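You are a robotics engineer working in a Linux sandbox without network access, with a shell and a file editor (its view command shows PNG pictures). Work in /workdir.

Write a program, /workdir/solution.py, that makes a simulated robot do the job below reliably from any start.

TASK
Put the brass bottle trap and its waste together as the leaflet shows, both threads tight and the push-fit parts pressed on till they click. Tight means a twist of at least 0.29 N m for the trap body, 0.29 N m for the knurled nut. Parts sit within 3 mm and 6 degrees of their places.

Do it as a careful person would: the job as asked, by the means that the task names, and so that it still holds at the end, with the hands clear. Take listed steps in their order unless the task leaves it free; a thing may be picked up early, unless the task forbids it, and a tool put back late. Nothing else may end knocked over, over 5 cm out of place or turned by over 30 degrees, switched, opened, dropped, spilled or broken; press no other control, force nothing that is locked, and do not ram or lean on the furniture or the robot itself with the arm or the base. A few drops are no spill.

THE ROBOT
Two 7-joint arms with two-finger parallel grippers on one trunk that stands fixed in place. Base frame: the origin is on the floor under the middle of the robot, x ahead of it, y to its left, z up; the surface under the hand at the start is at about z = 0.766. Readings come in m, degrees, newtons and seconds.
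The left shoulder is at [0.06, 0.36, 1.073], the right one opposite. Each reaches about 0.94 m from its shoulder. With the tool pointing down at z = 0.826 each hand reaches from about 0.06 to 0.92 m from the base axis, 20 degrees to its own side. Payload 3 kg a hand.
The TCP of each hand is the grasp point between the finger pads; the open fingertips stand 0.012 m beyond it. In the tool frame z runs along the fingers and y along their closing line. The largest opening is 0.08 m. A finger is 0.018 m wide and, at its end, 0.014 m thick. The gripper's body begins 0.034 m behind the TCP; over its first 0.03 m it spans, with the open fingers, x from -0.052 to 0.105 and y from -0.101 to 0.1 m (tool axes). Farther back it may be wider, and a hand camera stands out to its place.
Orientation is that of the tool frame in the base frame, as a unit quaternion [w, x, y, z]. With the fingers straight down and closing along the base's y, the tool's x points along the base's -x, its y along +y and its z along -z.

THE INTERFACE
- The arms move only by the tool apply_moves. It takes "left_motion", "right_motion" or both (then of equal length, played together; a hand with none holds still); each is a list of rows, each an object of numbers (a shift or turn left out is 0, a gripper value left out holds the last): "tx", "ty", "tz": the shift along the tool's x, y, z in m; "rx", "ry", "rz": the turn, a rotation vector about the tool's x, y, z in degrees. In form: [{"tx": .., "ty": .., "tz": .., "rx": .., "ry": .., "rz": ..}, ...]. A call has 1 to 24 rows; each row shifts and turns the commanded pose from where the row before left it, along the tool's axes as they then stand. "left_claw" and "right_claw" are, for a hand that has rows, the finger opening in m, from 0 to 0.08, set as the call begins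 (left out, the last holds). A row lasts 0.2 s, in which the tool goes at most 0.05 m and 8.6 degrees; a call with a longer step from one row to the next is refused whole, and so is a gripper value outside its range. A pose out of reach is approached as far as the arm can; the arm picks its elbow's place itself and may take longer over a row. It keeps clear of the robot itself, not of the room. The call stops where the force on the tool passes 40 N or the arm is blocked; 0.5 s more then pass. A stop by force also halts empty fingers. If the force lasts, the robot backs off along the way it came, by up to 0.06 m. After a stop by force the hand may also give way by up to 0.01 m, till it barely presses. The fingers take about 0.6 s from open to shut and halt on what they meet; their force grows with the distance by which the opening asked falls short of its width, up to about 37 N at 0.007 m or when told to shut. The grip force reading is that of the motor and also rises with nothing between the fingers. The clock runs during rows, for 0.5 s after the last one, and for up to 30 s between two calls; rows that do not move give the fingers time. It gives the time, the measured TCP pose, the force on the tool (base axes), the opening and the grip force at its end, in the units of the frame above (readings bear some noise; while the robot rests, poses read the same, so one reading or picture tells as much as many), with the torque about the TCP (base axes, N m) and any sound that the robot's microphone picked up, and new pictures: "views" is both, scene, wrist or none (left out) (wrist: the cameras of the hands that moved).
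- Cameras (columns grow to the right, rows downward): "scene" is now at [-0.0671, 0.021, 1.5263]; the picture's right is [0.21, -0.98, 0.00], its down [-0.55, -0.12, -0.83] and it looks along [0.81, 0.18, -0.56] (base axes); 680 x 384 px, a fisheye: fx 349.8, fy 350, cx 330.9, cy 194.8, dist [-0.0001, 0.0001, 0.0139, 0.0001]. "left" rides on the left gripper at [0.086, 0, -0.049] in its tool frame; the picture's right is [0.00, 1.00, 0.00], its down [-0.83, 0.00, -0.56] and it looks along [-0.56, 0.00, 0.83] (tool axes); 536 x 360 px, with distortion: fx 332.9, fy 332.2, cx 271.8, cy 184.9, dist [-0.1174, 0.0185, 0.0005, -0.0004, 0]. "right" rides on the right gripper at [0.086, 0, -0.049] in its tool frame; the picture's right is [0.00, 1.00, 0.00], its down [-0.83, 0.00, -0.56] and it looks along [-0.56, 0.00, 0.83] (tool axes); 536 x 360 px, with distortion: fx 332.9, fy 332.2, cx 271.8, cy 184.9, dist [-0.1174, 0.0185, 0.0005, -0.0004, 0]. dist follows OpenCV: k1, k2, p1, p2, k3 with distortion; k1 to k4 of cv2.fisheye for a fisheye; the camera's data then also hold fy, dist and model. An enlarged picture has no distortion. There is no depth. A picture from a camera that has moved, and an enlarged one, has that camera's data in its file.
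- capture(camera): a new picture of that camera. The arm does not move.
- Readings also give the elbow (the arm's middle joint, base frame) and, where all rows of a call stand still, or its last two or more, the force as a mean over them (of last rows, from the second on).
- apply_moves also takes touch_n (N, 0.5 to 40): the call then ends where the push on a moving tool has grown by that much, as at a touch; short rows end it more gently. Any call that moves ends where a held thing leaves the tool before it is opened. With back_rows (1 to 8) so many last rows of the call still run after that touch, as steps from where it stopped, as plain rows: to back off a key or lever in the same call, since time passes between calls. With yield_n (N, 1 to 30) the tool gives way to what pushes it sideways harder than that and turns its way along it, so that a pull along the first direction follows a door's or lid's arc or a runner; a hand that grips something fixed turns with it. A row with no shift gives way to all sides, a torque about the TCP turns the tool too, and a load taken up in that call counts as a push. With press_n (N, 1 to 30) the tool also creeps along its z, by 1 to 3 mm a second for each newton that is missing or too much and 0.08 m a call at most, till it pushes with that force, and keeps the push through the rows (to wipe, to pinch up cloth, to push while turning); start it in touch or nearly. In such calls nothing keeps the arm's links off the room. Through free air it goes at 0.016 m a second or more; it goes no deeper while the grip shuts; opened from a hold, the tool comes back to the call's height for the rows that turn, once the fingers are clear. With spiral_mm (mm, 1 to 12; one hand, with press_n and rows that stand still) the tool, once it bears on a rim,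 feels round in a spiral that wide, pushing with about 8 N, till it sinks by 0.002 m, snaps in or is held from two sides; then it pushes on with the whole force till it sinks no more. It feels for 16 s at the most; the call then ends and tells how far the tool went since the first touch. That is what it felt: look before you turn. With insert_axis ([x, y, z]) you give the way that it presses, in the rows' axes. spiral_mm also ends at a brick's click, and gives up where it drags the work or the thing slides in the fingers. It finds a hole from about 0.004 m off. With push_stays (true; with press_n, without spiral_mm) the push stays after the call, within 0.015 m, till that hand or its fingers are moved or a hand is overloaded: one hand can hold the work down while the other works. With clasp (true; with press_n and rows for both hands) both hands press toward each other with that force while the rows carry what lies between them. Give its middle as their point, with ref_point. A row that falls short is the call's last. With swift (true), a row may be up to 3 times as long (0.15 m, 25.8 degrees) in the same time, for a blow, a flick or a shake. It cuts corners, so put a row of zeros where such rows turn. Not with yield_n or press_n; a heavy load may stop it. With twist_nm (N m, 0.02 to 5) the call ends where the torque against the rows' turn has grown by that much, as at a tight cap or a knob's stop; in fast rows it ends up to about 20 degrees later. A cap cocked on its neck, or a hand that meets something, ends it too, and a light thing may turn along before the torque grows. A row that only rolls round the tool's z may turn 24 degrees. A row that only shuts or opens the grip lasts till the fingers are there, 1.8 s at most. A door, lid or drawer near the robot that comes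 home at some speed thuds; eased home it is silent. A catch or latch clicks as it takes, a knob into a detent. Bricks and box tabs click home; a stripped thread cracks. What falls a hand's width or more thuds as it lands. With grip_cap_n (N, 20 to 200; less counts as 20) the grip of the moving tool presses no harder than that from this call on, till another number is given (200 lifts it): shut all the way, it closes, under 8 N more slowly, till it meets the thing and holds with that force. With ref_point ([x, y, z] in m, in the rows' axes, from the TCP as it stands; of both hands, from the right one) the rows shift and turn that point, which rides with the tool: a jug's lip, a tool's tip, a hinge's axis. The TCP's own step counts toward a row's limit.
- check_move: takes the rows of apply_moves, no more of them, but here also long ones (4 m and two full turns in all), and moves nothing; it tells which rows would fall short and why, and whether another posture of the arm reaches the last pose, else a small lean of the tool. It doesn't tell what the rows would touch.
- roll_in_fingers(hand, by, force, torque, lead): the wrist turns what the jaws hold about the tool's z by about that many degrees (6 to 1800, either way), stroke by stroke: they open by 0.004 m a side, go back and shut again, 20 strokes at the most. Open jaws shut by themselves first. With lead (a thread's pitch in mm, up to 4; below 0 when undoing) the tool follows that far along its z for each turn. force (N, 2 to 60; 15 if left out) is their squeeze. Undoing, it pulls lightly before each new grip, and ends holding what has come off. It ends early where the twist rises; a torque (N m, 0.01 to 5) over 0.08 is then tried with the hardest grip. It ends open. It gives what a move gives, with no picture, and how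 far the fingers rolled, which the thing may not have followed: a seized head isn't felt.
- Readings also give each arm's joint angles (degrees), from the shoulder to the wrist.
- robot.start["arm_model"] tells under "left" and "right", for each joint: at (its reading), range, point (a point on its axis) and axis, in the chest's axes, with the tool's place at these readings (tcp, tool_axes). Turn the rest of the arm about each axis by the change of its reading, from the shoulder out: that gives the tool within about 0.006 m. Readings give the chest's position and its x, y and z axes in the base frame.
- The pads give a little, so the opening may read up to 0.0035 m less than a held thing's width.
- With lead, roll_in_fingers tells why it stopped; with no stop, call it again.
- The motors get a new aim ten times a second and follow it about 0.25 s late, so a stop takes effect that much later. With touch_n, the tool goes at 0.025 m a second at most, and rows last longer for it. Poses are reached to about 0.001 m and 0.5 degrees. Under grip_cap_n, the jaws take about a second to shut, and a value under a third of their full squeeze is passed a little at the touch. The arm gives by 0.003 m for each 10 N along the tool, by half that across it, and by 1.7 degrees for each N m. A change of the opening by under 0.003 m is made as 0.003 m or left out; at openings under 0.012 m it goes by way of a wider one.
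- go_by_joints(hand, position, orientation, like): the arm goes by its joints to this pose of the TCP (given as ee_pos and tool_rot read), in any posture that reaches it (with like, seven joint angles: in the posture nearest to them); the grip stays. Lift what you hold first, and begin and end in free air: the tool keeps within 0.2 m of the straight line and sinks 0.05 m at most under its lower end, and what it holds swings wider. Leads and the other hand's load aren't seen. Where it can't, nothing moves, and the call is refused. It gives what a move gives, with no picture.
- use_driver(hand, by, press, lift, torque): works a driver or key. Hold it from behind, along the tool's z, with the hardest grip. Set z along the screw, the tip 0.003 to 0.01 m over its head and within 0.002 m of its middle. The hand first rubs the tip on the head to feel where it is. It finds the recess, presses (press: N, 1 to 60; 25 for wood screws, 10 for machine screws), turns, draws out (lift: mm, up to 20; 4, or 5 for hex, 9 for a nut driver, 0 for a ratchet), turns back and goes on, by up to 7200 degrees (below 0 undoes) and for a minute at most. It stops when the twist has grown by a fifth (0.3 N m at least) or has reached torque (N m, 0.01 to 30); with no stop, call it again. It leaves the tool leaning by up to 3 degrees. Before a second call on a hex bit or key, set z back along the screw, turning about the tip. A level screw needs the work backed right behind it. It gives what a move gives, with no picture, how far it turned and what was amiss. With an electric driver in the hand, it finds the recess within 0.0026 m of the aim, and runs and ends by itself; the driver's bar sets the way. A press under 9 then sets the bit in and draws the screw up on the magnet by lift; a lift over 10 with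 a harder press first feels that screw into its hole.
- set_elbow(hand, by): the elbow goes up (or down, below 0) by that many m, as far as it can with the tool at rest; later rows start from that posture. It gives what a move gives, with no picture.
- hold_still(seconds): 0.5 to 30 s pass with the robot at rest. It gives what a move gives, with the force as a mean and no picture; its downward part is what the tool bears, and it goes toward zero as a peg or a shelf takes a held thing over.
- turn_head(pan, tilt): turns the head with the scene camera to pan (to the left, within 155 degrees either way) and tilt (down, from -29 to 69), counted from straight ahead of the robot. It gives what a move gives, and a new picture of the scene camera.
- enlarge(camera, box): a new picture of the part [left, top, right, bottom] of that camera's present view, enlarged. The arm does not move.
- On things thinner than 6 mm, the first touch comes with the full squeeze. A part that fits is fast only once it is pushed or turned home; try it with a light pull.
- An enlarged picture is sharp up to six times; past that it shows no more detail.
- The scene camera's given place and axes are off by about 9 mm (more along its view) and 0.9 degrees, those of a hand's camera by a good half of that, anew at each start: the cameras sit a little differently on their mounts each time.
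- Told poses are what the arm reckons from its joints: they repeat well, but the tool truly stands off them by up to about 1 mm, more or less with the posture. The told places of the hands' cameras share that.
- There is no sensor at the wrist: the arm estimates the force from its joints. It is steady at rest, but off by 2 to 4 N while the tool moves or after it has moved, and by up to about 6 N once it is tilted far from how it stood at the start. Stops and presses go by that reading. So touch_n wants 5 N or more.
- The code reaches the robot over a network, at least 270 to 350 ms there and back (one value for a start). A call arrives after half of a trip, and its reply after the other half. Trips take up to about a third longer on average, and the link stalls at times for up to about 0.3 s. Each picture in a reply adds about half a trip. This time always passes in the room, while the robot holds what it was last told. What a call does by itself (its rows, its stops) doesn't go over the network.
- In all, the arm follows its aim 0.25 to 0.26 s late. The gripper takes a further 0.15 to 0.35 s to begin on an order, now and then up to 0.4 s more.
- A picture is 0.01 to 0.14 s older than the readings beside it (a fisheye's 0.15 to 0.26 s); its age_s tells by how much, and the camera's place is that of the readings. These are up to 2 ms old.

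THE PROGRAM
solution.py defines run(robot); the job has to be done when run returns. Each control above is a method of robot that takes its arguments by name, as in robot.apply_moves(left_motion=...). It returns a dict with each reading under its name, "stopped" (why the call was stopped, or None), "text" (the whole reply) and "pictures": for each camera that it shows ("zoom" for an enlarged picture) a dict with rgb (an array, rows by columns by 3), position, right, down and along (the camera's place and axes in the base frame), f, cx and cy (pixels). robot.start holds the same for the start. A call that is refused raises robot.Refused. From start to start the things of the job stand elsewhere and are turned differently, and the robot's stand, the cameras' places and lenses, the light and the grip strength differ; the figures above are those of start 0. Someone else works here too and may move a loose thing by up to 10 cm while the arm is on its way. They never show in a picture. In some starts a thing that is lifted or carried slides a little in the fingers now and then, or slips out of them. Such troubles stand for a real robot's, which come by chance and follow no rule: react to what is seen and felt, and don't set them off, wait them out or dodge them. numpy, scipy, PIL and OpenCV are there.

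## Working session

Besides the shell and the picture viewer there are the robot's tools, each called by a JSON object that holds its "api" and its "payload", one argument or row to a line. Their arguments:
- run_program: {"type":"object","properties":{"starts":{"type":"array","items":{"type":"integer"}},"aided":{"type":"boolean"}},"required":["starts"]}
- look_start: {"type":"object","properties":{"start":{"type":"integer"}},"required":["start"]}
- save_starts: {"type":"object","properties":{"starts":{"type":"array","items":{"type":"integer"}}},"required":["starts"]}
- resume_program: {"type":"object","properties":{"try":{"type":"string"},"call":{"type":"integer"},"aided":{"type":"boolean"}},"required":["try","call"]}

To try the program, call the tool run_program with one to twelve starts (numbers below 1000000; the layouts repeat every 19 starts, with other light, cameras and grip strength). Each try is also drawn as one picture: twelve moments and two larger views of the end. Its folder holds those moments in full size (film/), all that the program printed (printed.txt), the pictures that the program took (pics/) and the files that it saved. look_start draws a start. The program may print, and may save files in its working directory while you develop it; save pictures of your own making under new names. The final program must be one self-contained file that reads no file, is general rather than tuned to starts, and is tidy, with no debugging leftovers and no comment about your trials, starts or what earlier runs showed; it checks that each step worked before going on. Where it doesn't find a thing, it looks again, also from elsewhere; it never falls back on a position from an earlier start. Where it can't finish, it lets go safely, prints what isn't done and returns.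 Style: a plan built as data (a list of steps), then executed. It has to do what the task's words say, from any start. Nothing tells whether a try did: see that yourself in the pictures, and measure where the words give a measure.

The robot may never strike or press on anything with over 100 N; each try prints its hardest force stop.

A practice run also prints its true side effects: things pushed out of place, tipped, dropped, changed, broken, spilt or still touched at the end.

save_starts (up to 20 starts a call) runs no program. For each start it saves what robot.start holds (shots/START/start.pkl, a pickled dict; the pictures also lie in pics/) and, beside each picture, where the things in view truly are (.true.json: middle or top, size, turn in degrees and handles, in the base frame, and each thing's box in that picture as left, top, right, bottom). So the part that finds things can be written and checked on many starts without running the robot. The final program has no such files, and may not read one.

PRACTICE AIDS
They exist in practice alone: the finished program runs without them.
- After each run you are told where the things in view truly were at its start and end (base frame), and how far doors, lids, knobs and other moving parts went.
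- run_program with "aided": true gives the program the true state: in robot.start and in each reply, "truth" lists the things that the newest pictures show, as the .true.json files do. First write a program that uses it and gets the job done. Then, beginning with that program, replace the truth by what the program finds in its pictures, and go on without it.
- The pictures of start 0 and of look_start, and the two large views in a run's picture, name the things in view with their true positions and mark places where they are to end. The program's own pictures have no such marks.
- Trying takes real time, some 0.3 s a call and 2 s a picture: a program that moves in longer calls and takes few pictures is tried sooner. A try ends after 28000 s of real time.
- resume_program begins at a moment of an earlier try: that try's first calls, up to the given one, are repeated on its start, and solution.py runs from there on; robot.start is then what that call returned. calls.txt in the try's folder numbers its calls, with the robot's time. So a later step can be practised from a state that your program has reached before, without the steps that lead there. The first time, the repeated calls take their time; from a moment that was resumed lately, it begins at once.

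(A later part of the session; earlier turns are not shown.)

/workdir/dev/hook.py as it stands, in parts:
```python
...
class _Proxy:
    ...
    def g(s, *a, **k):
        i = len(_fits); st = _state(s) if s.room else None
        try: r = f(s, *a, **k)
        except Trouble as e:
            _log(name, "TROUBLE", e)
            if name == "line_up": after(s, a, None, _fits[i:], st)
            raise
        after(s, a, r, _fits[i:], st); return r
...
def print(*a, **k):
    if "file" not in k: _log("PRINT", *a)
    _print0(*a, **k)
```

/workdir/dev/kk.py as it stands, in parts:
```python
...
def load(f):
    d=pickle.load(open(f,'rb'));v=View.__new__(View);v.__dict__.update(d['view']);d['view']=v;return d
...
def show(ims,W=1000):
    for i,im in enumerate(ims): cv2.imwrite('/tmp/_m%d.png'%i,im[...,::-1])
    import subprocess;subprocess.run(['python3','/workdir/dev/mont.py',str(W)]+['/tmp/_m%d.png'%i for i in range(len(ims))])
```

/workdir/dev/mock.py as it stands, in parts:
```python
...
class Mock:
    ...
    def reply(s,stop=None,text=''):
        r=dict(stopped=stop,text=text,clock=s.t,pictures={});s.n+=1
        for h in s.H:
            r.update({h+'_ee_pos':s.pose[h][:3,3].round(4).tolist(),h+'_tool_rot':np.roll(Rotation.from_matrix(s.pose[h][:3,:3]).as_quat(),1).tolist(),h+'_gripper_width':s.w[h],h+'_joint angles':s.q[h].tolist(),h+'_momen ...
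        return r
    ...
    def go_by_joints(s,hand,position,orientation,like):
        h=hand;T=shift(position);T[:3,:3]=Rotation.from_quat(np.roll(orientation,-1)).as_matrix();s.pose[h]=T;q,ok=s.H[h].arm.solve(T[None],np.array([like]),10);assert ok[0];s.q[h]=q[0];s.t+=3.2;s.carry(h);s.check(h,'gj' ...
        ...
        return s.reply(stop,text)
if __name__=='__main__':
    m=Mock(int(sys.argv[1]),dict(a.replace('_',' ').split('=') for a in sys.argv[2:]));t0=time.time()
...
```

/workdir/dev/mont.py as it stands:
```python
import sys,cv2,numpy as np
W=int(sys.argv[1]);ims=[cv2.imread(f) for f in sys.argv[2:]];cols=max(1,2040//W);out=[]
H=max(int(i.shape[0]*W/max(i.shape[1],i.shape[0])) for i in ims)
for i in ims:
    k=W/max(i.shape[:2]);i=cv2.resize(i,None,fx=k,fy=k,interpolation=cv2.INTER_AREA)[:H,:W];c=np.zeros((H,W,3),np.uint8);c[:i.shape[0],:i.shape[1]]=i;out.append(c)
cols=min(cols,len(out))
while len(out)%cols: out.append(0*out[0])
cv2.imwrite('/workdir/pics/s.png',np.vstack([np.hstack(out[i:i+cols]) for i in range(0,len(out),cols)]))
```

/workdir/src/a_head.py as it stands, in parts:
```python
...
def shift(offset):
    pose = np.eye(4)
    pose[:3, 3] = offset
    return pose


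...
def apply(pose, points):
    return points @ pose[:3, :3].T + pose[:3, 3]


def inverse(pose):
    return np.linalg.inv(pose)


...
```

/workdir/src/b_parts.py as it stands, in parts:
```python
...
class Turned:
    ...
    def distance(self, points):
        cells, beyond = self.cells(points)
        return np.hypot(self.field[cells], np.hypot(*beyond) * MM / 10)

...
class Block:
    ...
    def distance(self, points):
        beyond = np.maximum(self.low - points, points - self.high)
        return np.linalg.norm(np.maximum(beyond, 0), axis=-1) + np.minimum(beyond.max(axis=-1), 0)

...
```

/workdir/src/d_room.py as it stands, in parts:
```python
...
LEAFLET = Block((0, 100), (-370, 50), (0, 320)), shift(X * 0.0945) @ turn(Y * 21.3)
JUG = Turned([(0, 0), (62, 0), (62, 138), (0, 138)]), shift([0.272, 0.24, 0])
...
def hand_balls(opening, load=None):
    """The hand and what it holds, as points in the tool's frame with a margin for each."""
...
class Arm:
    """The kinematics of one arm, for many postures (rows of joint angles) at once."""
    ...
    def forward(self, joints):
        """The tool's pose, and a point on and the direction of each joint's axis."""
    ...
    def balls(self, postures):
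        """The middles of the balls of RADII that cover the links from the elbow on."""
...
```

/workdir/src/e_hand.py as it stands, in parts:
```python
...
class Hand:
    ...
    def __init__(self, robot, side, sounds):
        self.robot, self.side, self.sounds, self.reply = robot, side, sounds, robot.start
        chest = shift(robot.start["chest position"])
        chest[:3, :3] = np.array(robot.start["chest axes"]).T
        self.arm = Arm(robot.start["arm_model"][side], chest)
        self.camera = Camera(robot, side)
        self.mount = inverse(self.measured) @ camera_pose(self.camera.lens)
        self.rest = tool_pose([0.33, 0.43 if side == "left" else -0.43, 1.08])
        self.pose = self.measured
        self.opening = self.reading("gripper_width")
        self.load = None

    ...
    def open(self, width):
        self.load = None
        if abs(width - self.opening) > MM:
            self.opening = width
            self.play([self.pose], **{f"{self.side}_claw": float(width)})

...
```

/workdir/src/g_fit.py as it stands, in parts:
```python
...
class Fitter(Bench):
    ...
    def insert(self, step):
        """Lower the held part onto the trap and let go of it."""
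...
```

```bash
cd /workdir; cat > dev/t_gap.py <<'E'
"""replay the logged joint readings of a run, and give the least modelled gap to the leaflet etc."""
import re,sys
sys.path.insert(0,'/workdir/dev')
from kk import *
def arms(run):
    st=pickle.load(open(f'/workdir/runs/{run}/start.pkl','rb'))
    chest=shift(st["chest position"]);chest[:3,:3]=np.array(st["chest axes"]).T
    return {s[0]:Arm(st["arm_model"][s],chest) for s in("left","right")},st
def moves(run):
    A,st=arms(run);q={s[0]:np.array(st[s+"_joint angles"],float) for s in("left","right")};w={'l':.08,'r':.08}
    for l in open(f'/workdir/runs/{run}/log.txt'):
        m=re.match(r'\s*(\d+)\s+(\d+)\s+(apply|go_by) (\w) .* w([\d.]+) q \[([^\]]*)\]',l)
        if m:
            h=m[4];q1=np.array(m[6].split(),float);yield int(m[1]),m[3],h,A[h],q[h],q1,float(m[5])/1e3;q[h]=q1
if __name__=="__main__":
  for run in sys.argv[1:]:
    kit=pickle.load(open(f'/workdir/runs/{run}/step03.pkl','rb'))['state']['kit']
    for n,kind,h,arm,q0,q1,w in moves(run):
        Q=np.linspace(q0,q1,30);T=arm.forward(Q)[0];pts,mar=hand_balls(w)
        P=pts@np.swapaxes(T[:,:3,:3],1,2)+T[:,None,:3,3];out=[]
        for name,(shape,pose) in(("leaf",LEAFLET),("jug",JUG)):
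            inv=inverse(kit@pose);g=shape.distance(apply(inv,P));b=shape.distance(apply(inv,arm.balls(Q)))-arm.RADII
            i,j=np.unravel_index(g.argmin(),g.shape);k,m=np.unravel_index(b.argmin(),b.shape)
            if min(g.min(),b.min())<0.02: out.append(f"{name} hand {g.min()*1e3:.1f} at {i}/29 pt {pts[j]*1e3} kit {apply(inverse(kit),P[i,j])*1e3} | arm {b.min()*1e3:.1f} at {k} ball {m}")
        if out: print(run,n,kind,h,*out)
E
python3 dev/t_gap.py 018_start1 018_start0 018_start3 018_start9 018_start12 018_start2 | sed 's/  */ /g' | awk '{k=$1; c[k]++; if(c[k]<24) print}' | cut -c1-210
```

```text
018_start1 144 apply l leaf hand 11.6 at 29/29 pt [ 22. 76.5 -34. ] kit [136.38 48.12 139.22] | arm 63.4 at 29 ball 10 jug hand 6.3 at 29/29 pt [ 22. -102. -34.] kit [210.7 210.41 138.5 ] | arm 74.6 at 29 ball 
018_start1 145 apply l leaf hand 11.6 at 0/29 pt [ 22. 76.5 -34. ] kit [136.38 48.12 139.22] | arm 63.4 at 0 ball 10 jug hand 6.3 at 0/29 pt [ 22. -102. -34.] kit [210.7 210.41 138.5 ] | arm 74.6 at 0 ball 10
018_start1 146 apply l leaf hand 11.6 at 0/29 pt [ 22. 76.5 -34. ] kit [136.38 48.12 139.22] | arm 63.4 at 0 ball 10 jug hand 6.3 at 0/29 pt [ 22. -102. -34.] kit [210.7 210.41 138.5 ] | arm 74.6 at 0 ball 10
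018_start1 147 apply l leaf hand 19.8 at 0/29 pt [ 22. 63.75 -34. ] kit [139.75 60.42 162.38] | arm 69.2 at 0 ball 10 jug hand 15.9 at 0/29 pt [ 0. -102. -34.] kit [196.66 217.12 149.6 ] | arm 84.7 at 0 ball 10
018_start1 224 apply l leaf hand 5.3 at 9/29 pt [-22. 102. -34.] kit [164.72 -53.18 194.62] | arm 78.9 at 7 ball 10
018_start1 226 apply l leaf hand 2.6 at 20/29 pt [-22. 102. -34.] kit [166.92 -45.4 192.93] | arm 75.6 at 23 ball 10
018_start1 228 apply l leaf hand 2.7 at 9/29 pt [-22. 102. -34.] kit [167.55 -49.13 194.75] | arm 75.4 at 6 ball 10
018_start1 230 apply l leaf hand 2.6 at 20/29 pt [-22. 102. -34.] kit [169.35 -45.62 199.23] | arm 75.6 at 23 ball 10
018_start1 232 apply l leaf hand 1.0 at 9/29 pt [-22. 102. -34.] kit [167.83 -45.93 190.87] | arm 73.6 at 6 ball 10
018_start1 234 apply l leaf hand 0.8 at 20/29 pt [-22. 102. -34.] kit [171.03 -42.74 198.62] | arm 73.1 at 23 ball 10
018_start1 236 apply l leaf hand 1.5 at 9/29 pt [-22. 102. -34.] kit [170.55 -43.88 199.08] | arm 73.6 at 6 ball 10
018_start1 238 apply l leaf hand 2.6 at 20/29 pt [-22. 102. -34.] kit [168.84 -44.36 197.87] | arm 75.1 at 23 ball 10
018_start1 240 apply l leaf hand 2.9 at 9/29 pt [-22. 102. -34.] kit [167.91 -46.87 196.25] | arm 75.6 at 6 ball 10
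018_start1 242 apply l leaf hand 4.1 at 20/29 pt [-22. 102. -34.] kit [166.21 -47.35 195.16] | arm 77.1 at 22 ball 10
018_start1 244 apply l leaf hand 3.7 at 9/29 pt [-22. 102. -34.] kit [167. -50.81 196.27] | arm 76.8 at 6 ball 10
018_start1 246 apply l leaf hand 5.0 at 20/29 pt [-22. 102. -34.] kit [163.52 -50.52 190.76] | arm 78.4 at 22 ball 10
018_start1 248 apply l leaf hand 6.6 at 9/29 pt [-22. 102. -34.] kit [164.42 -56.36 197.37] | arm 79.3 at 6 ball 10
018_start1 250 apply l leaf hand 1.6 at 20/29 pt [-22. 102. -34.] kit [167.46 -39.71 191.63] | arm 72.9 at 23 ball 10
018_start1 252 apply l leaf hand 0.3 at 9/29 pt [-22. 102. -34.] kit [171.15 -38.61 197.42] | arm 71.6 at 6 ball 10
018_start1 254 apply l leaf hand 3.8 at 20/29 pt [-22. 102. -34.] kit [167.71 -47.27 198.2 ] | arm 76.2 at 22 ball 10
018_start1 256 apply l leaf hand 5.3 at 9/29 pt [-22. 102. -34.] kit [165.83 -51.25 197.56] | arm 77.5 at 6 ball 10
018_start1 258 apply l leaf hand 2.4 at 20/29 pt [-22. 102. -34.] kit [169.37 -44.27 198.56] | arm 73.7 at 23 ball 10
018_start1 260 apply l leaf hand 1.2 at 9/29 pt [-22. 102. -34.] kit [170. -41.54 197.04] | arm 73.1 at 6 ball 10
018_start0 74 apply l jug hand 11.2 at 28/29 pt [-22. 102. -34.] kit [200.91 210.09 136.05] | arm 77.2 at 29 ball 10
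018_start0 76 apply l jug hand 11.2 at 0/29 pt [-22. 102. -34.] kit [201.25 209.3 134.37] | arm 77.0 at 21 ball 10
018_start0 77 apply l jug hand 12.0 at 29/29 pt [-22. 102. -67.] kit [198.79 211.46 135.94] | arm 63.1 at 29 ball 10
018_start0 78 apply l jug hand 10.7 at 29/29 pt [-22. 102. -34.] kit [201.67 211.78 106.2 ] | arm 62.4 at 29 ball 10
018_start0 79 apply l jug hand 10.7 at 0/29 pt [-22. 102. -34.] kit [201.67 211.78 106.2 ] | arm 62.4 at 0 ball 10
018_start0 80 apply l jug hand 18.4 at 9/29 pt [-22. 102. -34.] kit [193.01 203.9 141.35] | arm 81.1 at 0 ball 10
018_start0 146 apply l leaf hand 12.4 at 29/29 pt [ 22. 76.5 -34. ] kit [133.23 49.83 133.41] | arm 65.1 at 29 ball 10 jug hand 8.8 at 29/29 pt [ 22. -102. -34.] kit [206.8 212.46 131.89] | arm 75.0 at 29 ball 
018_start0 147 apply l leaf hand 12.3 at 29/29 pt [ 22. 76.5 -34. ] kit [133.25 50.13 133.33] | arm 64.9 at 29 ball 10 jug hand 7.1 at 29/29 pt [ 22. -102. -34.] kit [208.9 211.81 133.93] | arm 74.2 at 29 ball 
018_start0 148 apply l leaf hand 12.3 at 0/29 pt [ 22. 76.5 -34. ] kit [133.25 50.13 133.33] | arm 64.9 at 0 ball 10 jug hand 7.1 at 0/29 pt [ 22. -102. -34.] kit [208.9 211.81 133.93] | arm 74.2 at 0 ball 10
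018_start0 149 apply l leaf hand 19.8 at 8/29 pt [106. 20. -30.] kit [194.72 69.81 254.91] | arm 68.9 at 0 ball 10 jug hand 18.3 at 0/29 pt [ 0. -102. -34.] kit [193.96 213.74 152.46] | arm 89.5 at 0 ball 10
018_start0 213 apply l leaf hand -0.3 at 10/29 pt [-22. 102. -34.] kit [168.28 -25.64 188.37] | arm 47.1 at 0 ball 8
018_start0 215 apply l leaf hand 1.4 at 19/29 pt [-22. 102. -34.] kit [169.73 -29.63 196.69] | arm 53.0 at 29 ball 8
018_start0 217 apply l leaf hand 0.7 at 10/29 pt [-22. 102. -34.] kit [170.65 -22.91 197.22] | arm 52.8 at 0 ball 8
018_start0 219 apply l leaf hand -2.3 at 19/29 pt [-22. 102. -34.] kit [172.64 -23.74 194.06] | arm 48.5 at 29 ball 8
018_start0 221 apply l leaf hand -1.8 at 10/29 pt [-22. 102. -34.] kit [172.33 -24.77 194.55] | arm 48.5 at 0 ball 8
018_start0 223 apply l leaf hand 0.5 at 19/29 pt [-22. 102. -34.] kit [169.63 -31.74 194.08] | arm 53.7 at 29 ball 8
018_start0 225 apply l leaf hand 1.8 at 10/29 pt [-22. 102. -34.] kit [168.18 -35.4 193.86] | arm 53.7 at 0 ball 8
018_start0 227 apply l leaf hand -0.7 at 19/29 pt [-22. 102. -34.] kit [169.93 -31.77 191.52] | arm 50.6 at 29 ball 8
018_start0 229 apply l leaf hand 0.6 at 10/29 pt [-22. 102. -34.] kit [166.18 -29.99 185.39] | arm 50.9 at 0 ball 8
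018_start0 231 apply l leaf hand -0.4 at 19/29 pt [-22. 102. -34.] kit [170.02 -31.28 192.6 ] | arm 50.6 at 29 ball 8
018_start0 233 apply l leaf hand -1.8 at 10/29 pt [-22. 102. -34.] kit [171.64 -29.45 192.88] | arm 50.6 at 0 ball 8
018_start0 235 apply l leaf hand -2.2 at 19/29 pt [-22. 102. -34.] kit [169.99 -24.24 187.59] | arm 43.9 at 29 ball 8
018_start0 237 apply l leaf hand -2.0 at 10/29 pt [-22. 102. -34.] kit [169.79 -22.42 187.59] | arm 43.9 at 0 ball 8
018_start3 110 go_by r leaf hand 16.5 at 25/29 pt [ 9. -55.45 12. ] kit [182.98 37.8 272.42] | arm 99.0 at 25 ball 10
018_start3 132 apply r leaf hand 15.8 at 29/29 pt [10.5 49.55 -8. ] kit [152.22 65.84 123.63] | arm 65.9 at 29 ball 10 jug hand 13.7 at 29/29 pt [ 11. -102. -34.] kit [199.55 210.65 144.48] | arm 84.0 at 29 bal
018_start3 133 apply r leaf hand 14.5 at 29/29 pt [ 22. 63.75 -34. ] kit [138.66 58.57 145.35] | arm 65.4 at 29 ball 10 jug hand 11.5 at 29/29 pt [ 11. -102. -34.] kit [199.32 213.03 137.78] | arm 80.7 at 29 ba
018_start3 134 apply r leaf hand 13.2 at 29/29 pt [ 22. 63.75 -34. ] kit [134.75 55.14 136.79] | arm 62.6 at 29 ball 10 jug hand 10.5 at 25/29 pt [ 22. -102. -34.] kit [204.83 206.08 137.73] | arm 80.7 at 0 bal
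018_start3 135 apply r leaf hand 13.2 at 0/29 pt [ 22. 63.75 -34. ] kit [134.75 55.14 136.79] | arm 62.6 at 0 ball 10 jug hand 10.6 at 1/29 pt [ 22. -102. -34.] kit [204.75 205.57 137.94] | arm 81.3 at 0 ball 1
018_start3 198 apply r leaf hand 10.3 at 29/29 pt [106. -20. -30.] kit [ 110.81 -268.05 70.08] | arm 78.2 at 29 ball 10
018_start3 199 apply r leaf hand 10.3 at 0/29 pt [106. -20. -30.] kit [ 110.81 -268.05 70.08] | arm 78.2 at 0 ball 10
018_start3 200 apply r leaf hand 10.3 at 0/29 pt [106. -20. -30.] kit [ 110.81 -268.05 70.08] | arm 78.2 at 0 ball 10
018_start3 201 apply r leaf hand 19.3 at 0/29 pt [106. -20. -30.] kit [ 113.49 -265.17 101.95] | arm 87.4 at 0 ball 10
018_start3 217 apply r leaf hand 15.9 at 23/29 pt [ -22. -102. -34.] kit [154.26 60.24 186.65] | arm 93.0 at 21 ball 10
018_start3 225 apply r leaf hand 14.9 at 23/29 pt [ -22. -102. -34.] kit [155.8 57.48 192.65] | arm 93.0 at 21 ball 10
018_start3 227 apply r leaf hand 13.2 at 6/29 pt [ -22. -102. -34.] kit [154.35 57.79 182.85] | arm 91.3 at 8 ball 10
018_start3 229 apply r leaf hand 16.9 at 23/29 pt [ -22. -102. -34.] kit [151.63 59.65 184.75] | arm 93.5 at 20 ball 10
018_start3 231 apply r leaf hand 19.1 at 6/29 pt [ -22. -102. -34.] kit [149.07 60.05 184.59] | arm 96.7 at 8 ball 10
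018_start3 233 apply r leaf hand 15.2 at 23/29 pt [ -22. -102. -34.] kit [151.7 57.53 183.19] | arm 93.2 at 21 ball 10
018_start3 235 apply r leaf hand 16.2 at 6/29 pt [ -22. -102. -34.] kit [154. 55.49 194.6 ] | arm 93.3 at 9 ball 10
018_start3 237 apply r leaf hand 15.6 at 23/29 pt [ -22. -102. -34.] kit [150.07 55.99 182.06] | arm 92.4 at 20 ball 10
018_start3 239 apply r leaf hand 17.4 at 6/29 pt [ -22. -102. -34.] kit [149.2 58.83 181.43] | arm 94.0 at 9 ball 10
018_start3 241 apply r leaf hand 16.5 at 23/29 pt [ -22. -102. -34.] kit [152.76 57.17 190.48] | arm 93.2 at 20 ball 10
018_start3 243 apply r leaf hand 18.9 at 6/29 pt [ -22. -102. -34.] kit [151.37 59.45 190.83] | arm 96.0 at 9 ball 10
018_start3 245 apply r leaf hand 19.5 at 23/29 pt [ -22. -102. -34.] kit [148.85 61.02 183.84] | arm 96.5 at 20 ball 10
018_start3 249 apply r leaf hand 16.6 at 23/29 pt [ -22. -102. -34.] kit [153.4 58.66 190.13] | arm 94.0 at 21 ball 10
018_start3 251 apply r leaf hand 17.8 at 6/29 pt [ -22. -102. -34.] kit [152.89 59.59 190.99] | arm 95.0 at 8 ball 10
018_start9 154 apply l leaf hand 12.2 at 29/29 pt [ 22. 76.5 -34. ] kit [135.41 48.44 138.46] | arm 64.0 at 29 ball 10 jug hand 7.2 at 29/29 pt [ 22. -102. -34.] kit [209.57 210.81 138.87] | arm 75.5 at 29 ball
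018_start9 155 apply l leaf hand 12.2 at 0/29 pt [ 22. 76.5 -34. ] kit [135.41 48.44 138.46] | arm 64.0 at 0 ball 10 jug hand 7.2 at 0/29 pt [ 22. -102. -34.] kit [209.57 210.81 138.87] | arm 75.5 at 0 ball 10
018_start9 156 apply l leaf hand 12.2 at 0/29 pt [ 22. 76.5 -34. ] kit [135.41 48.44 138.46] | arm 64.0 at 1 ball 10 jug hand 7.2 at 0/29 pt [ 22. -102. -34.] kit [209.57 210.81 138.87] | arm 75.5 at 0 ball 10
018_start9 157 apply l leaf hand 15.5 at 0/29 pt [10.5 42.65 -8. ] kit [153.98 65.48 136.98] | arm 65.1 at 0 ball 10 jug hand 18.2 at 0/29 pt [ 11. -102. -34.] kit [198.23 204.68 153.28] | arm 91.0 at 0 ball 10
018_start9 397 apply r leaf hand 19.3 at 29/29 pt [ -22. -102. -34.] kit [ 149.59 -124.97 194.55] | arm 96.1 at 29 ball 10
018_start9 400 apply r leaf hand 19.3 at 0/29 pt [ -22. -102. -34.] kit [ 149.59 -124.97 194.55] | arm 96.1 at 0 ball 10
018_start12 111 go_by l leaf hand 16.9 at 15/29 pt [-22. 102. -34.] kit [167.12 53.54 231.8 ] | arm 97.3 at 16 ball 10
018_start12 135 apply l leaf hand 17.6 at 29/29 pt [ 9. 42.55 3. ] kit [138.68 67.39 120.09] | arm 85.0 at 29 ball 10
018_start12 137 apply l leaf hand 17.6 at 0/29 pt [ 9. 42.55 3. ] kit [138.68 67.39 120.09] | arm 85.0 at 0 ball 10
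018_start12 150 apply l leaf hand 19.4 at 29/29 pt [ 9. 42.55 3. ] kit [139.37 69.21 122.7 ] | arm 86.7 at 29 ball 10
018_start12 152 apply l leaf hand 19.4 at 0/29 pt [ 9. 42.55 3. ] kit [139.37 69.21 122.7 ] | arm 86.7 at 0 ball 10
018_start12 173 apply l leaf hand 8.4 at 29/29 pt [ 22. 63.75 -34. ] kit [138.28 51.55 135.01] | arm 60.1 at 29 ball 10 jug hand 11.5 at 29/29 pt [ 11. -102. -34.] kit [203.94 204.06 139.84] | arm 83.1 at 29 ba
018_start12 174 apply l leaf hand 8.0 at 29/29 pt [ 22. 63.75 -34. ] kit [136.04 53.03 126.84] | arm 60.1 at 0 ball 10 jug hand 10.5 at 27/29 pt [ 22. -102. -34.] kit [206.69 202.61 137.3 ] | arm 82.6 at 29 bal
018_start12 175 apply l leaf hand 8.0 at 0/29 pt [ 22. 63.75 -34. ] kit [136.04 53.03 126.84] | arm 60.9 at 0 ball 10 jug hand 10.5 at 1/29 pt [ 22. -102. -34.] kit [206.56 202.78 137.64] | arm 82.6 at 0 ball 1
018_start12 176 apply l leaf hand 17.3 at 0/29 pt [106. 20. -30.] kit [199.93 67.31 228.4 ] | arm 68.1 at 0 ball 10 jug hand 17.7 at 0/29 pt [ -11. -102. -34.] kit [190.96 213.28 143.55] | arm 89.4 at 0 ball 10
018_start12 264 apply l leaf hand 18.1 at 20/29 pt [-22. 102. -34.] kit [149.95 -50.71 192.01] | arm 92.1 at 23 ball 10
018_start12 280 apply l leaf hand 19.9 at 20/29 pt [-22. 102. -34.] kit [148.3 -53.24 192.87] | arm 93.8 at 23 ball 10
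018_start12 282 apply l leaf hand 19.9 at 9/29 pt [-22. 102. -34.] kit [148.3 -53.24 192.87] | arm 93.8 at 6 ball 10
018_start12 284 apply l leaf hand 20.0 at 20/29 pt [-22. 102. -34.] kit [150.2 -55.8 197.92] | arm 94.0 at 23 ball 10
018_start2 61 go_by l leaf hand 19.9 at 12/29 pt [-22. 102. -34.] kit [147.79 51.5 191.44] | arm 77.2 at 20 ball 10
018_start2 317 apply l leaf hand 5.0 at 9/29 pt [-22. 102. -34.] kit [167.56 -42.51 201.21] | arm 76.5 at 6 ball 10
018_start2 319 apply l leaf hand 8.6 at 20/29 pt [-22. 102. -34.] kit [163. -53.45 199.27] | arm 81.4 at 23 ball 10
018_start2 321 apply l leaf hand 9.1 at 9/29 pt [-22. 102. -34.] kit [162.77 -54.01 200.08] | arm 81.7 at 6 ball 10
018_start2 323 apply l leaf hand 5.5 at 20/29 pt [-22. 102. -34.] kit [166.13 -46.23 198.92] | arm 77.4 at 23 ball 10
018_start2 325 apply l leaf hand 5.4 at 9/29 pt [-22. 102. -34.] kit [166.07 -46.44 198.4 ] | arm 77.4 at 6 ball 10
018_start2 327 apply l leaf hand 3.8 at 20/29 pt [-22. 102. -34.] kit [167.23 -38.57 196.89] | arm 75.0 at 23 ball 10
018_start2 329 apply l leaf hand 3.9 at 9/29 pt [-22. 102. -34.] kit [167.68 -39.15 198.34] | arm 75.0 at 6 ball 10
018_start2 331 apply l leaf hand 6.2 at 20/29 pt [-22. 102. -34.] kit [165.96 -48.24 200.36] | arm 77.9 at 23 ball 10
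018_start2 333 apply l leaf hand 5.9 at 9/29 pt [-22. 102. -34.] kit [166.05 -48.06 199.66] | arm 77.8 at 6 ball 10
018_start2 335 apply l leaf hand 6.0 at 20/29 pt [-22. 102. -34.] kit [165.96 -49.22 199.92] | arm 78.6 at 23 ball 10
018_start2 337 apply l leaf hand 7.2 at 9/29 pt [-22. 102. -34.] kit [164.14 -47.82 198.57] | arm 79.4 at 6 ball 10
018_start2 339 apply l leaf hand 5.3 at 20/29 pt [-22. 102. -34.] kit [167.21 -48.46 201.05] | arm 78.1 at 23 ball 10
018_start2 341 apply l leaf hand 6.9 at 9/29 pt [-22. 102. -34.] kit [164.33 -51.02 198.22] | arm 79.3 at 6 ball 10
018_start2 343 apply l leaf hand 3.9 at 20/29 pt [-22. 102. -34.] kit [168.84 -40.77 201.43] | arm 75.2 at 23 ball 10
018_start2 345 apply l leaf hand 2.3 at 9/29 pt [-22. 102. -34.] kit [170.5 -40.56 201.31] | arm 74.0 at 6 ball 10
018_start2 347 apply l leaf hand 3.2 at 20/29 pt [-22. 102. -34.] kit [169.12 -40.54 200.33] | arm 75.1 at 23 ball 10
018_start2 349 apply l leaf hand 4.1 at 9/29 pt [-22. 102. -34.] kit [168.9 -46.21 202.15] | arm 75.5 at 6 ball 10
018_start2 351 apply l leaf hand 2.8 at 20/29 pt [-22. 102. -34.] kit [168.49 -42.58 197.53] | arm 75.1 at 23 ball 10
018_start2 353 apply l leaf hand 3.0 at 9/29 pt [-22. 102. -34.] kit [168.37 -42.99 197.86] | arm 75.3 at 6 ball 10
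018_start2 355 apply l leaf hand 0.6 at 20/29 pt [-22. 102. -34.] kit [170.26 -35.11 195.89] | arm 72.3 at 23 ball 10
018_start2 369 apply l leaf hand 9.1 at 20/29 pt [-22. 102. -34.] kit [158.01 -44.66 187.95] | arm 78.5 at 29 ball 9
```

```bash
cd /workdir; ls runs/018_start1/film; sed -n 125,140p runs/018_start1/calls.txt | cut -c1-260
```

```text
00_0s.png
01_47s.png
02_80s.png
03_139s.png
04_177s.png
05_250s.png
06_309s.png
07_452s.png
08_593s.png
09_733s.png
10_978s.png
11_1035s.png
125 308.0 s apply_moves
126 309.4 s apply_moves
127 310.6 s apply_moves
128 312.0 s apply_moves
129 313.6 s apply_moves
130 314.0 s enlarge
131 330.2 s apply_moves
132 333.2 s go_by_joints
133 334.6 s apply_moves
134 335.9 s apply_moves
135 336.2 s enlarge
136 338.2 s apply_moves
137 338.5 s enlarge
138 340.7 s apply_moves
139 353.3 s go_by_joints
140 353.6 s enlarge
```

```bash
cd /workdir; cat > dev/t_gap2.py <<'E'
import sys
sys.path.insert(0,'/workdir/dev')
from t_gap import *
for run,ns in (("018_start1",(132,139)),("018_start0",(139,150)),("018_start3",(110,117,137)),("018_start9",range(136,161)),("018_start12",range(110,181))):
    kit=pickle.load(open(f'/workdir/runs/{run}/step03.pkl','rb'))['state']['kit']
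    for n,kind,h,arm,q0,q1,w in moves(run):
      if n in ns and kind=="go_by" and abs(q1-q0).max()>25:
        print(run,n,h,q0,q1)
        s=np.linspace(0,1,30)[:,None];d=q1-q0
        for name,Q in(("linear",q0+s*d),("rate",q0+np.sign(d)*np.minimum(abs(d),s*abs(d).max()))):
            T=arm.forward(Q)[0];pts,mar=hand_balls(w)
            P=pts@np.swapaxes(T[:,:3,:3],1,2)+T[:,None,:3,3]
            shape,pose=LEAFLET;inv=inverse(kit@pose);g=shape.distance(apply(inv,P))
            i,j=np.unravel_index(g.argmin(),g.shape)
            print(f"   {name} {g.min()*1e3:.1f} at {i}/29 pt {pts[j]*1e3} kit {apply(inverse(kit),P[i,j])*1e3}")
E
python3 dev/t_gap2.py | sed 's/  */ /g'
```

```text
018_start1 132 l [ 12. 13. 17. 114. -5. 53. 10.] [ 12. 18. 8. 117. 81. 2. 93.]
 linear 23.0 at 18/29 pt [ -22. -102. -34.] kit [187.93 53.85 302.04]
 rate 18.7 at 13/29 pt [ -22. -102. -34.] kit [197.78 59.66 307.49]
018_start0 139 l [ 17. 10. 7. 119. -2. 52. 26.] [ 3. 16. 12. 120. 83. 6. 87.]
 linear 26.6 at 17/29 pt [ -22. -102. -34.] kit [178.03 55.1 286.04]
 rate 17.0 at 10/29 pt [ -22. -102. -34.] kit [187.24 60.57 274.34]
018_start0 150 l [ 4. 12. 14. 124. 85. 3. 88.] [ 15. 12. 30. 110. -38. 93. -39.]
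 linear 46.2 at 5/29 pt [ -11. -102. -34.] kit [158.69 56.36 290.72]
 rate 66.0 at 1/29 pt [ 22. -102. -34.] kit [148.98 75.12 307.89]
018_start3 110 r [ -3. -53. -10. 161. -9. 72. -6.] [ 46. 44. -5. 74. -48. 55. -86.]
 linear 16.5 at 25/29 pt [ 9. -55.45 12. ] kit [182.98 37.8 272.42]
 rate 60.7 at 29/29 pt [106. 20. -30.] kit [162.14 88.13 303.49]
018_start3 137 r [ 41. 46. -3. 61. -45. 59. -96.] [ 19. 28. 34. 91. -53. 94. -51.]
 linear 37.7 at 1/29 pt [ 9. 31.2 12. ] kit [169.5 70.49 279.51]
 rate 18.4 at 5/29 pt [ -0. -31.2 12. ] kit [198.72 55.81 310.82]
018_start9 136 l [19. 30. 6. 92. -4. 58. 6.] [ 14. 44. -5. 74. 16. 50. -43.]
 linear 39.7 at 23/29 pt [-52. 6. -48.] kit [156.09 76.67 238.95]
 rate 34.7 at 12/29 pt [ -9. -41. 12.] kit [145.06 80.38 175.82]
018_start9 139 l [ 14. 44. -5. 74. 16. 50. -43.] [ -14. 41. 24. 104. -24. -5. -181.]
 linear 33.8 at 19/29 pt [-22. 102. -34.] kit [161.68 81.8 203.62]
 rate 43.9 at 0/29 pt [-52. -18. -48.] kit [159.77 85.04 240.2 ]
018_start9 158 l [ -17. 37. 36. 86. -18. 20. -185.] [ 24. 24. 16. 87. -53. 80. -71.]
 linear 47.9 at 2/29 pt [ 9. 15.65 12. ] kit [168.74 65.25 315.29]
 rate 51.7 at 0/29 pt [ 9. 31.15 12. ] kit [174.18 73.51 326.05]
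018_start12 111 l [26. 25. -7. 96. 3. 59. 42.] [ -32. 39. 41. 105. -35. 3. -178.]
 linear 16.9 at 15/29 pt [-22. 102. -34.] kit [167.12 53.54 231.8 ]
 rate 44.9 at 6/29 pt [-9. 41.1 12. ] kit [112.48 26.77 169.72]
018_start12 177 l [ -32. 38. 49. 89. -34. 12. -181.] [ 27. 23. 9. 81. -48. 88. -72.]
 linear 51.1 at 7/29 pt [ 9. -23.45 12. ] kit [167.2 59.47 323.17]
 rate 84.3 at 0/29 pt [-9. 31.2 12. ] kit [170.15 78.46 366.35]
```

```bash
cd /workdir; cp solution.py /tmp/sol_018.py; cat > solution.py <<'E'
import numpy as np
from scipy.spatial.transform import Rotation as R
def run(robot):
    q=(R.from_euler('z',155,degrees=True)*R.from_euler('y',225,degrees=True)).as_quat()
    r=robot.go_by_joints(hand="left",position=[0.55,0.30,1.15],orientation=np.roll(q,1).tolist(),like=[12,18,8,117,81,2,93])
    print(r["text"])
E
```

```text
(no output)
```

{"api": "run_program", "payload": {
  "starts": [0],
  "aided": true
}}

```text
start 0: the program ran to its end; ended at 4 s after 1 calls; force stops 0; side effects: none; picture: runs/019_start0/film.png
truly, at the start (base frame, m): black seal middle [0.528, 0.26, 0.785], turned -90.0 degrees; inlet tube middle [0.758, 0.235, 0.83], turned -90.0 degrees; blue washer middle [0.605, 0.27, 0.786], turned -90.0 degrees; white seal middle [0.533, -0.09, 0.786], turned -90.0 degrees; hair catcher middle [0.618, 0.01, 0.793], turned -90.0 degrees; trap body middle [0.683, 0.274, 0.808], turned -90.0 degrees; knurled nut middle [0.62, -0.065, 0.784], turned -90.0 degrees; waste body middle [0.533, 0.0, 0.8], turned -90.0 degrees; waste flange middle [0.533, -0.18, 0.784], turned -90.0 degrees; waste dome middle [0.62, -0.155, 0.783], turned -90.0 degrees; bottle trap leaflet middle [0.735, -0.035, 0.923], turned -90.0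 degrees; lid middle [0.6, 0.46, 0.814], turned -90.0 degrees; wad of toilet paper middle [0.53, 0.388, 0.783], turned 8.0 degrees; wad of toilet paper middle [0.624, 0.378, 0.785], turned 121.0 degrees; bottle trap board middle [0.638, 0.045, 0.779], turned -90.0 degrees; face cream jar middle [0.6, 0.46, 0.791], turned -90.0 degrees
truly, at the end (base frame, m): black seal middle [0.528, 0.26, 0.785], turned -90.0 degrees; inlet tube middle [0.758, 0.235, 0.83], turned -90.0 degrees; blue washer middle [0.605, 0.27, 0.786], turned -90.0 degrees; white seal middle [0.533, -0.09, 0.786], turned -90.0 degrees; hair catcher middle [0.618, 0.01, 0.793], turned -90.0 degrees; trap body middle [0.683, 0.274, 0.808], turned -90.0 degrees; knurled nut middle [0.62, -0.065, 0.784], turned -90.0 degrees; waste body middle [0.533, 0.0, 0.8], turned -90.0 degrees; waste flange middle [0.533, -0.18, 0.784], turned -90.0 degrees; waste dome middle [0.62, -0.155, 0.783], turned -90.0 degrees; bottle trap leaflet middle [0.735, -0.035, 0.923], turned -90.0 degrees; bottle trap board middle [0.638, 0.045, 0.779], turned -90.0 degrees; lid middle [0.6, 0.46, 0.814], turned -90.0 degrees; bud vase middle [0.89, 0.07, 0.841], turned -90.0 degrees; trap bottle middle [0.583, 0.125, 0.816], turned -90.0 degrees; wad of toilet paper middle [0.53, 0.388, 0.783], turned 8.0 degrees
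clock: 3.4
left_ee_pos: [0.5498, 0.3, 1.1497]
left_tool_rot: [0.083, 0.903, -0.197, 0.372]
left_wrist_force: [0.5, -2.3, 0.2]
left_moment: [0.26, -0.02, 0.06]
left_gripper_width: 0.0801
left_grip_force: 0.1
left_joint angles: [-32.5, -33.8, 36.1, 146.0, 68.3, 34.6, 111.8]
left_elbow: [-0.0159, 0.254, 1.3729]
right_ee_pos: [0.6831, -0.1512, 1.0257]
right_tool_rot: [0.0, 0.0, 1.0, 0.0]
right_wrist_force: [0.7, 0.1, 1.1]
right_moment: [0.11, -0.04, -0.05]
right_gripper_width: 0.0801
right_grip_force: 0.0
right_joint angles: [14.6, 21.2, 4.5, 96.5, -1.9, 62.4, 19.7]
right_elbow: [0.243, -0.306, 1.3381]
chest position: [-0.0001, 0.0001, 1.073]
chest axes: [[1.0, 0.0, 0.0], [0.0, 1.0, 0.0], [0.0, 0.0, 1.0]]
head pan, tilt: [12.3, 33.9]
```

```bash
cd /workdir; cp /tmp/sol_018.py solution.py; ls runs/019_start0/film; cat runs/019_start0/calls.txt
```

```text
00_0s.png
01_0s.png
02_0s.png
03_0s.png
04_0s.png
05_0s.png
06_4s.png
07_4s.png
08_4s.png
09_4s.png
10_4s.png
11_4s.png
1 3.4 s go_by_joints
```

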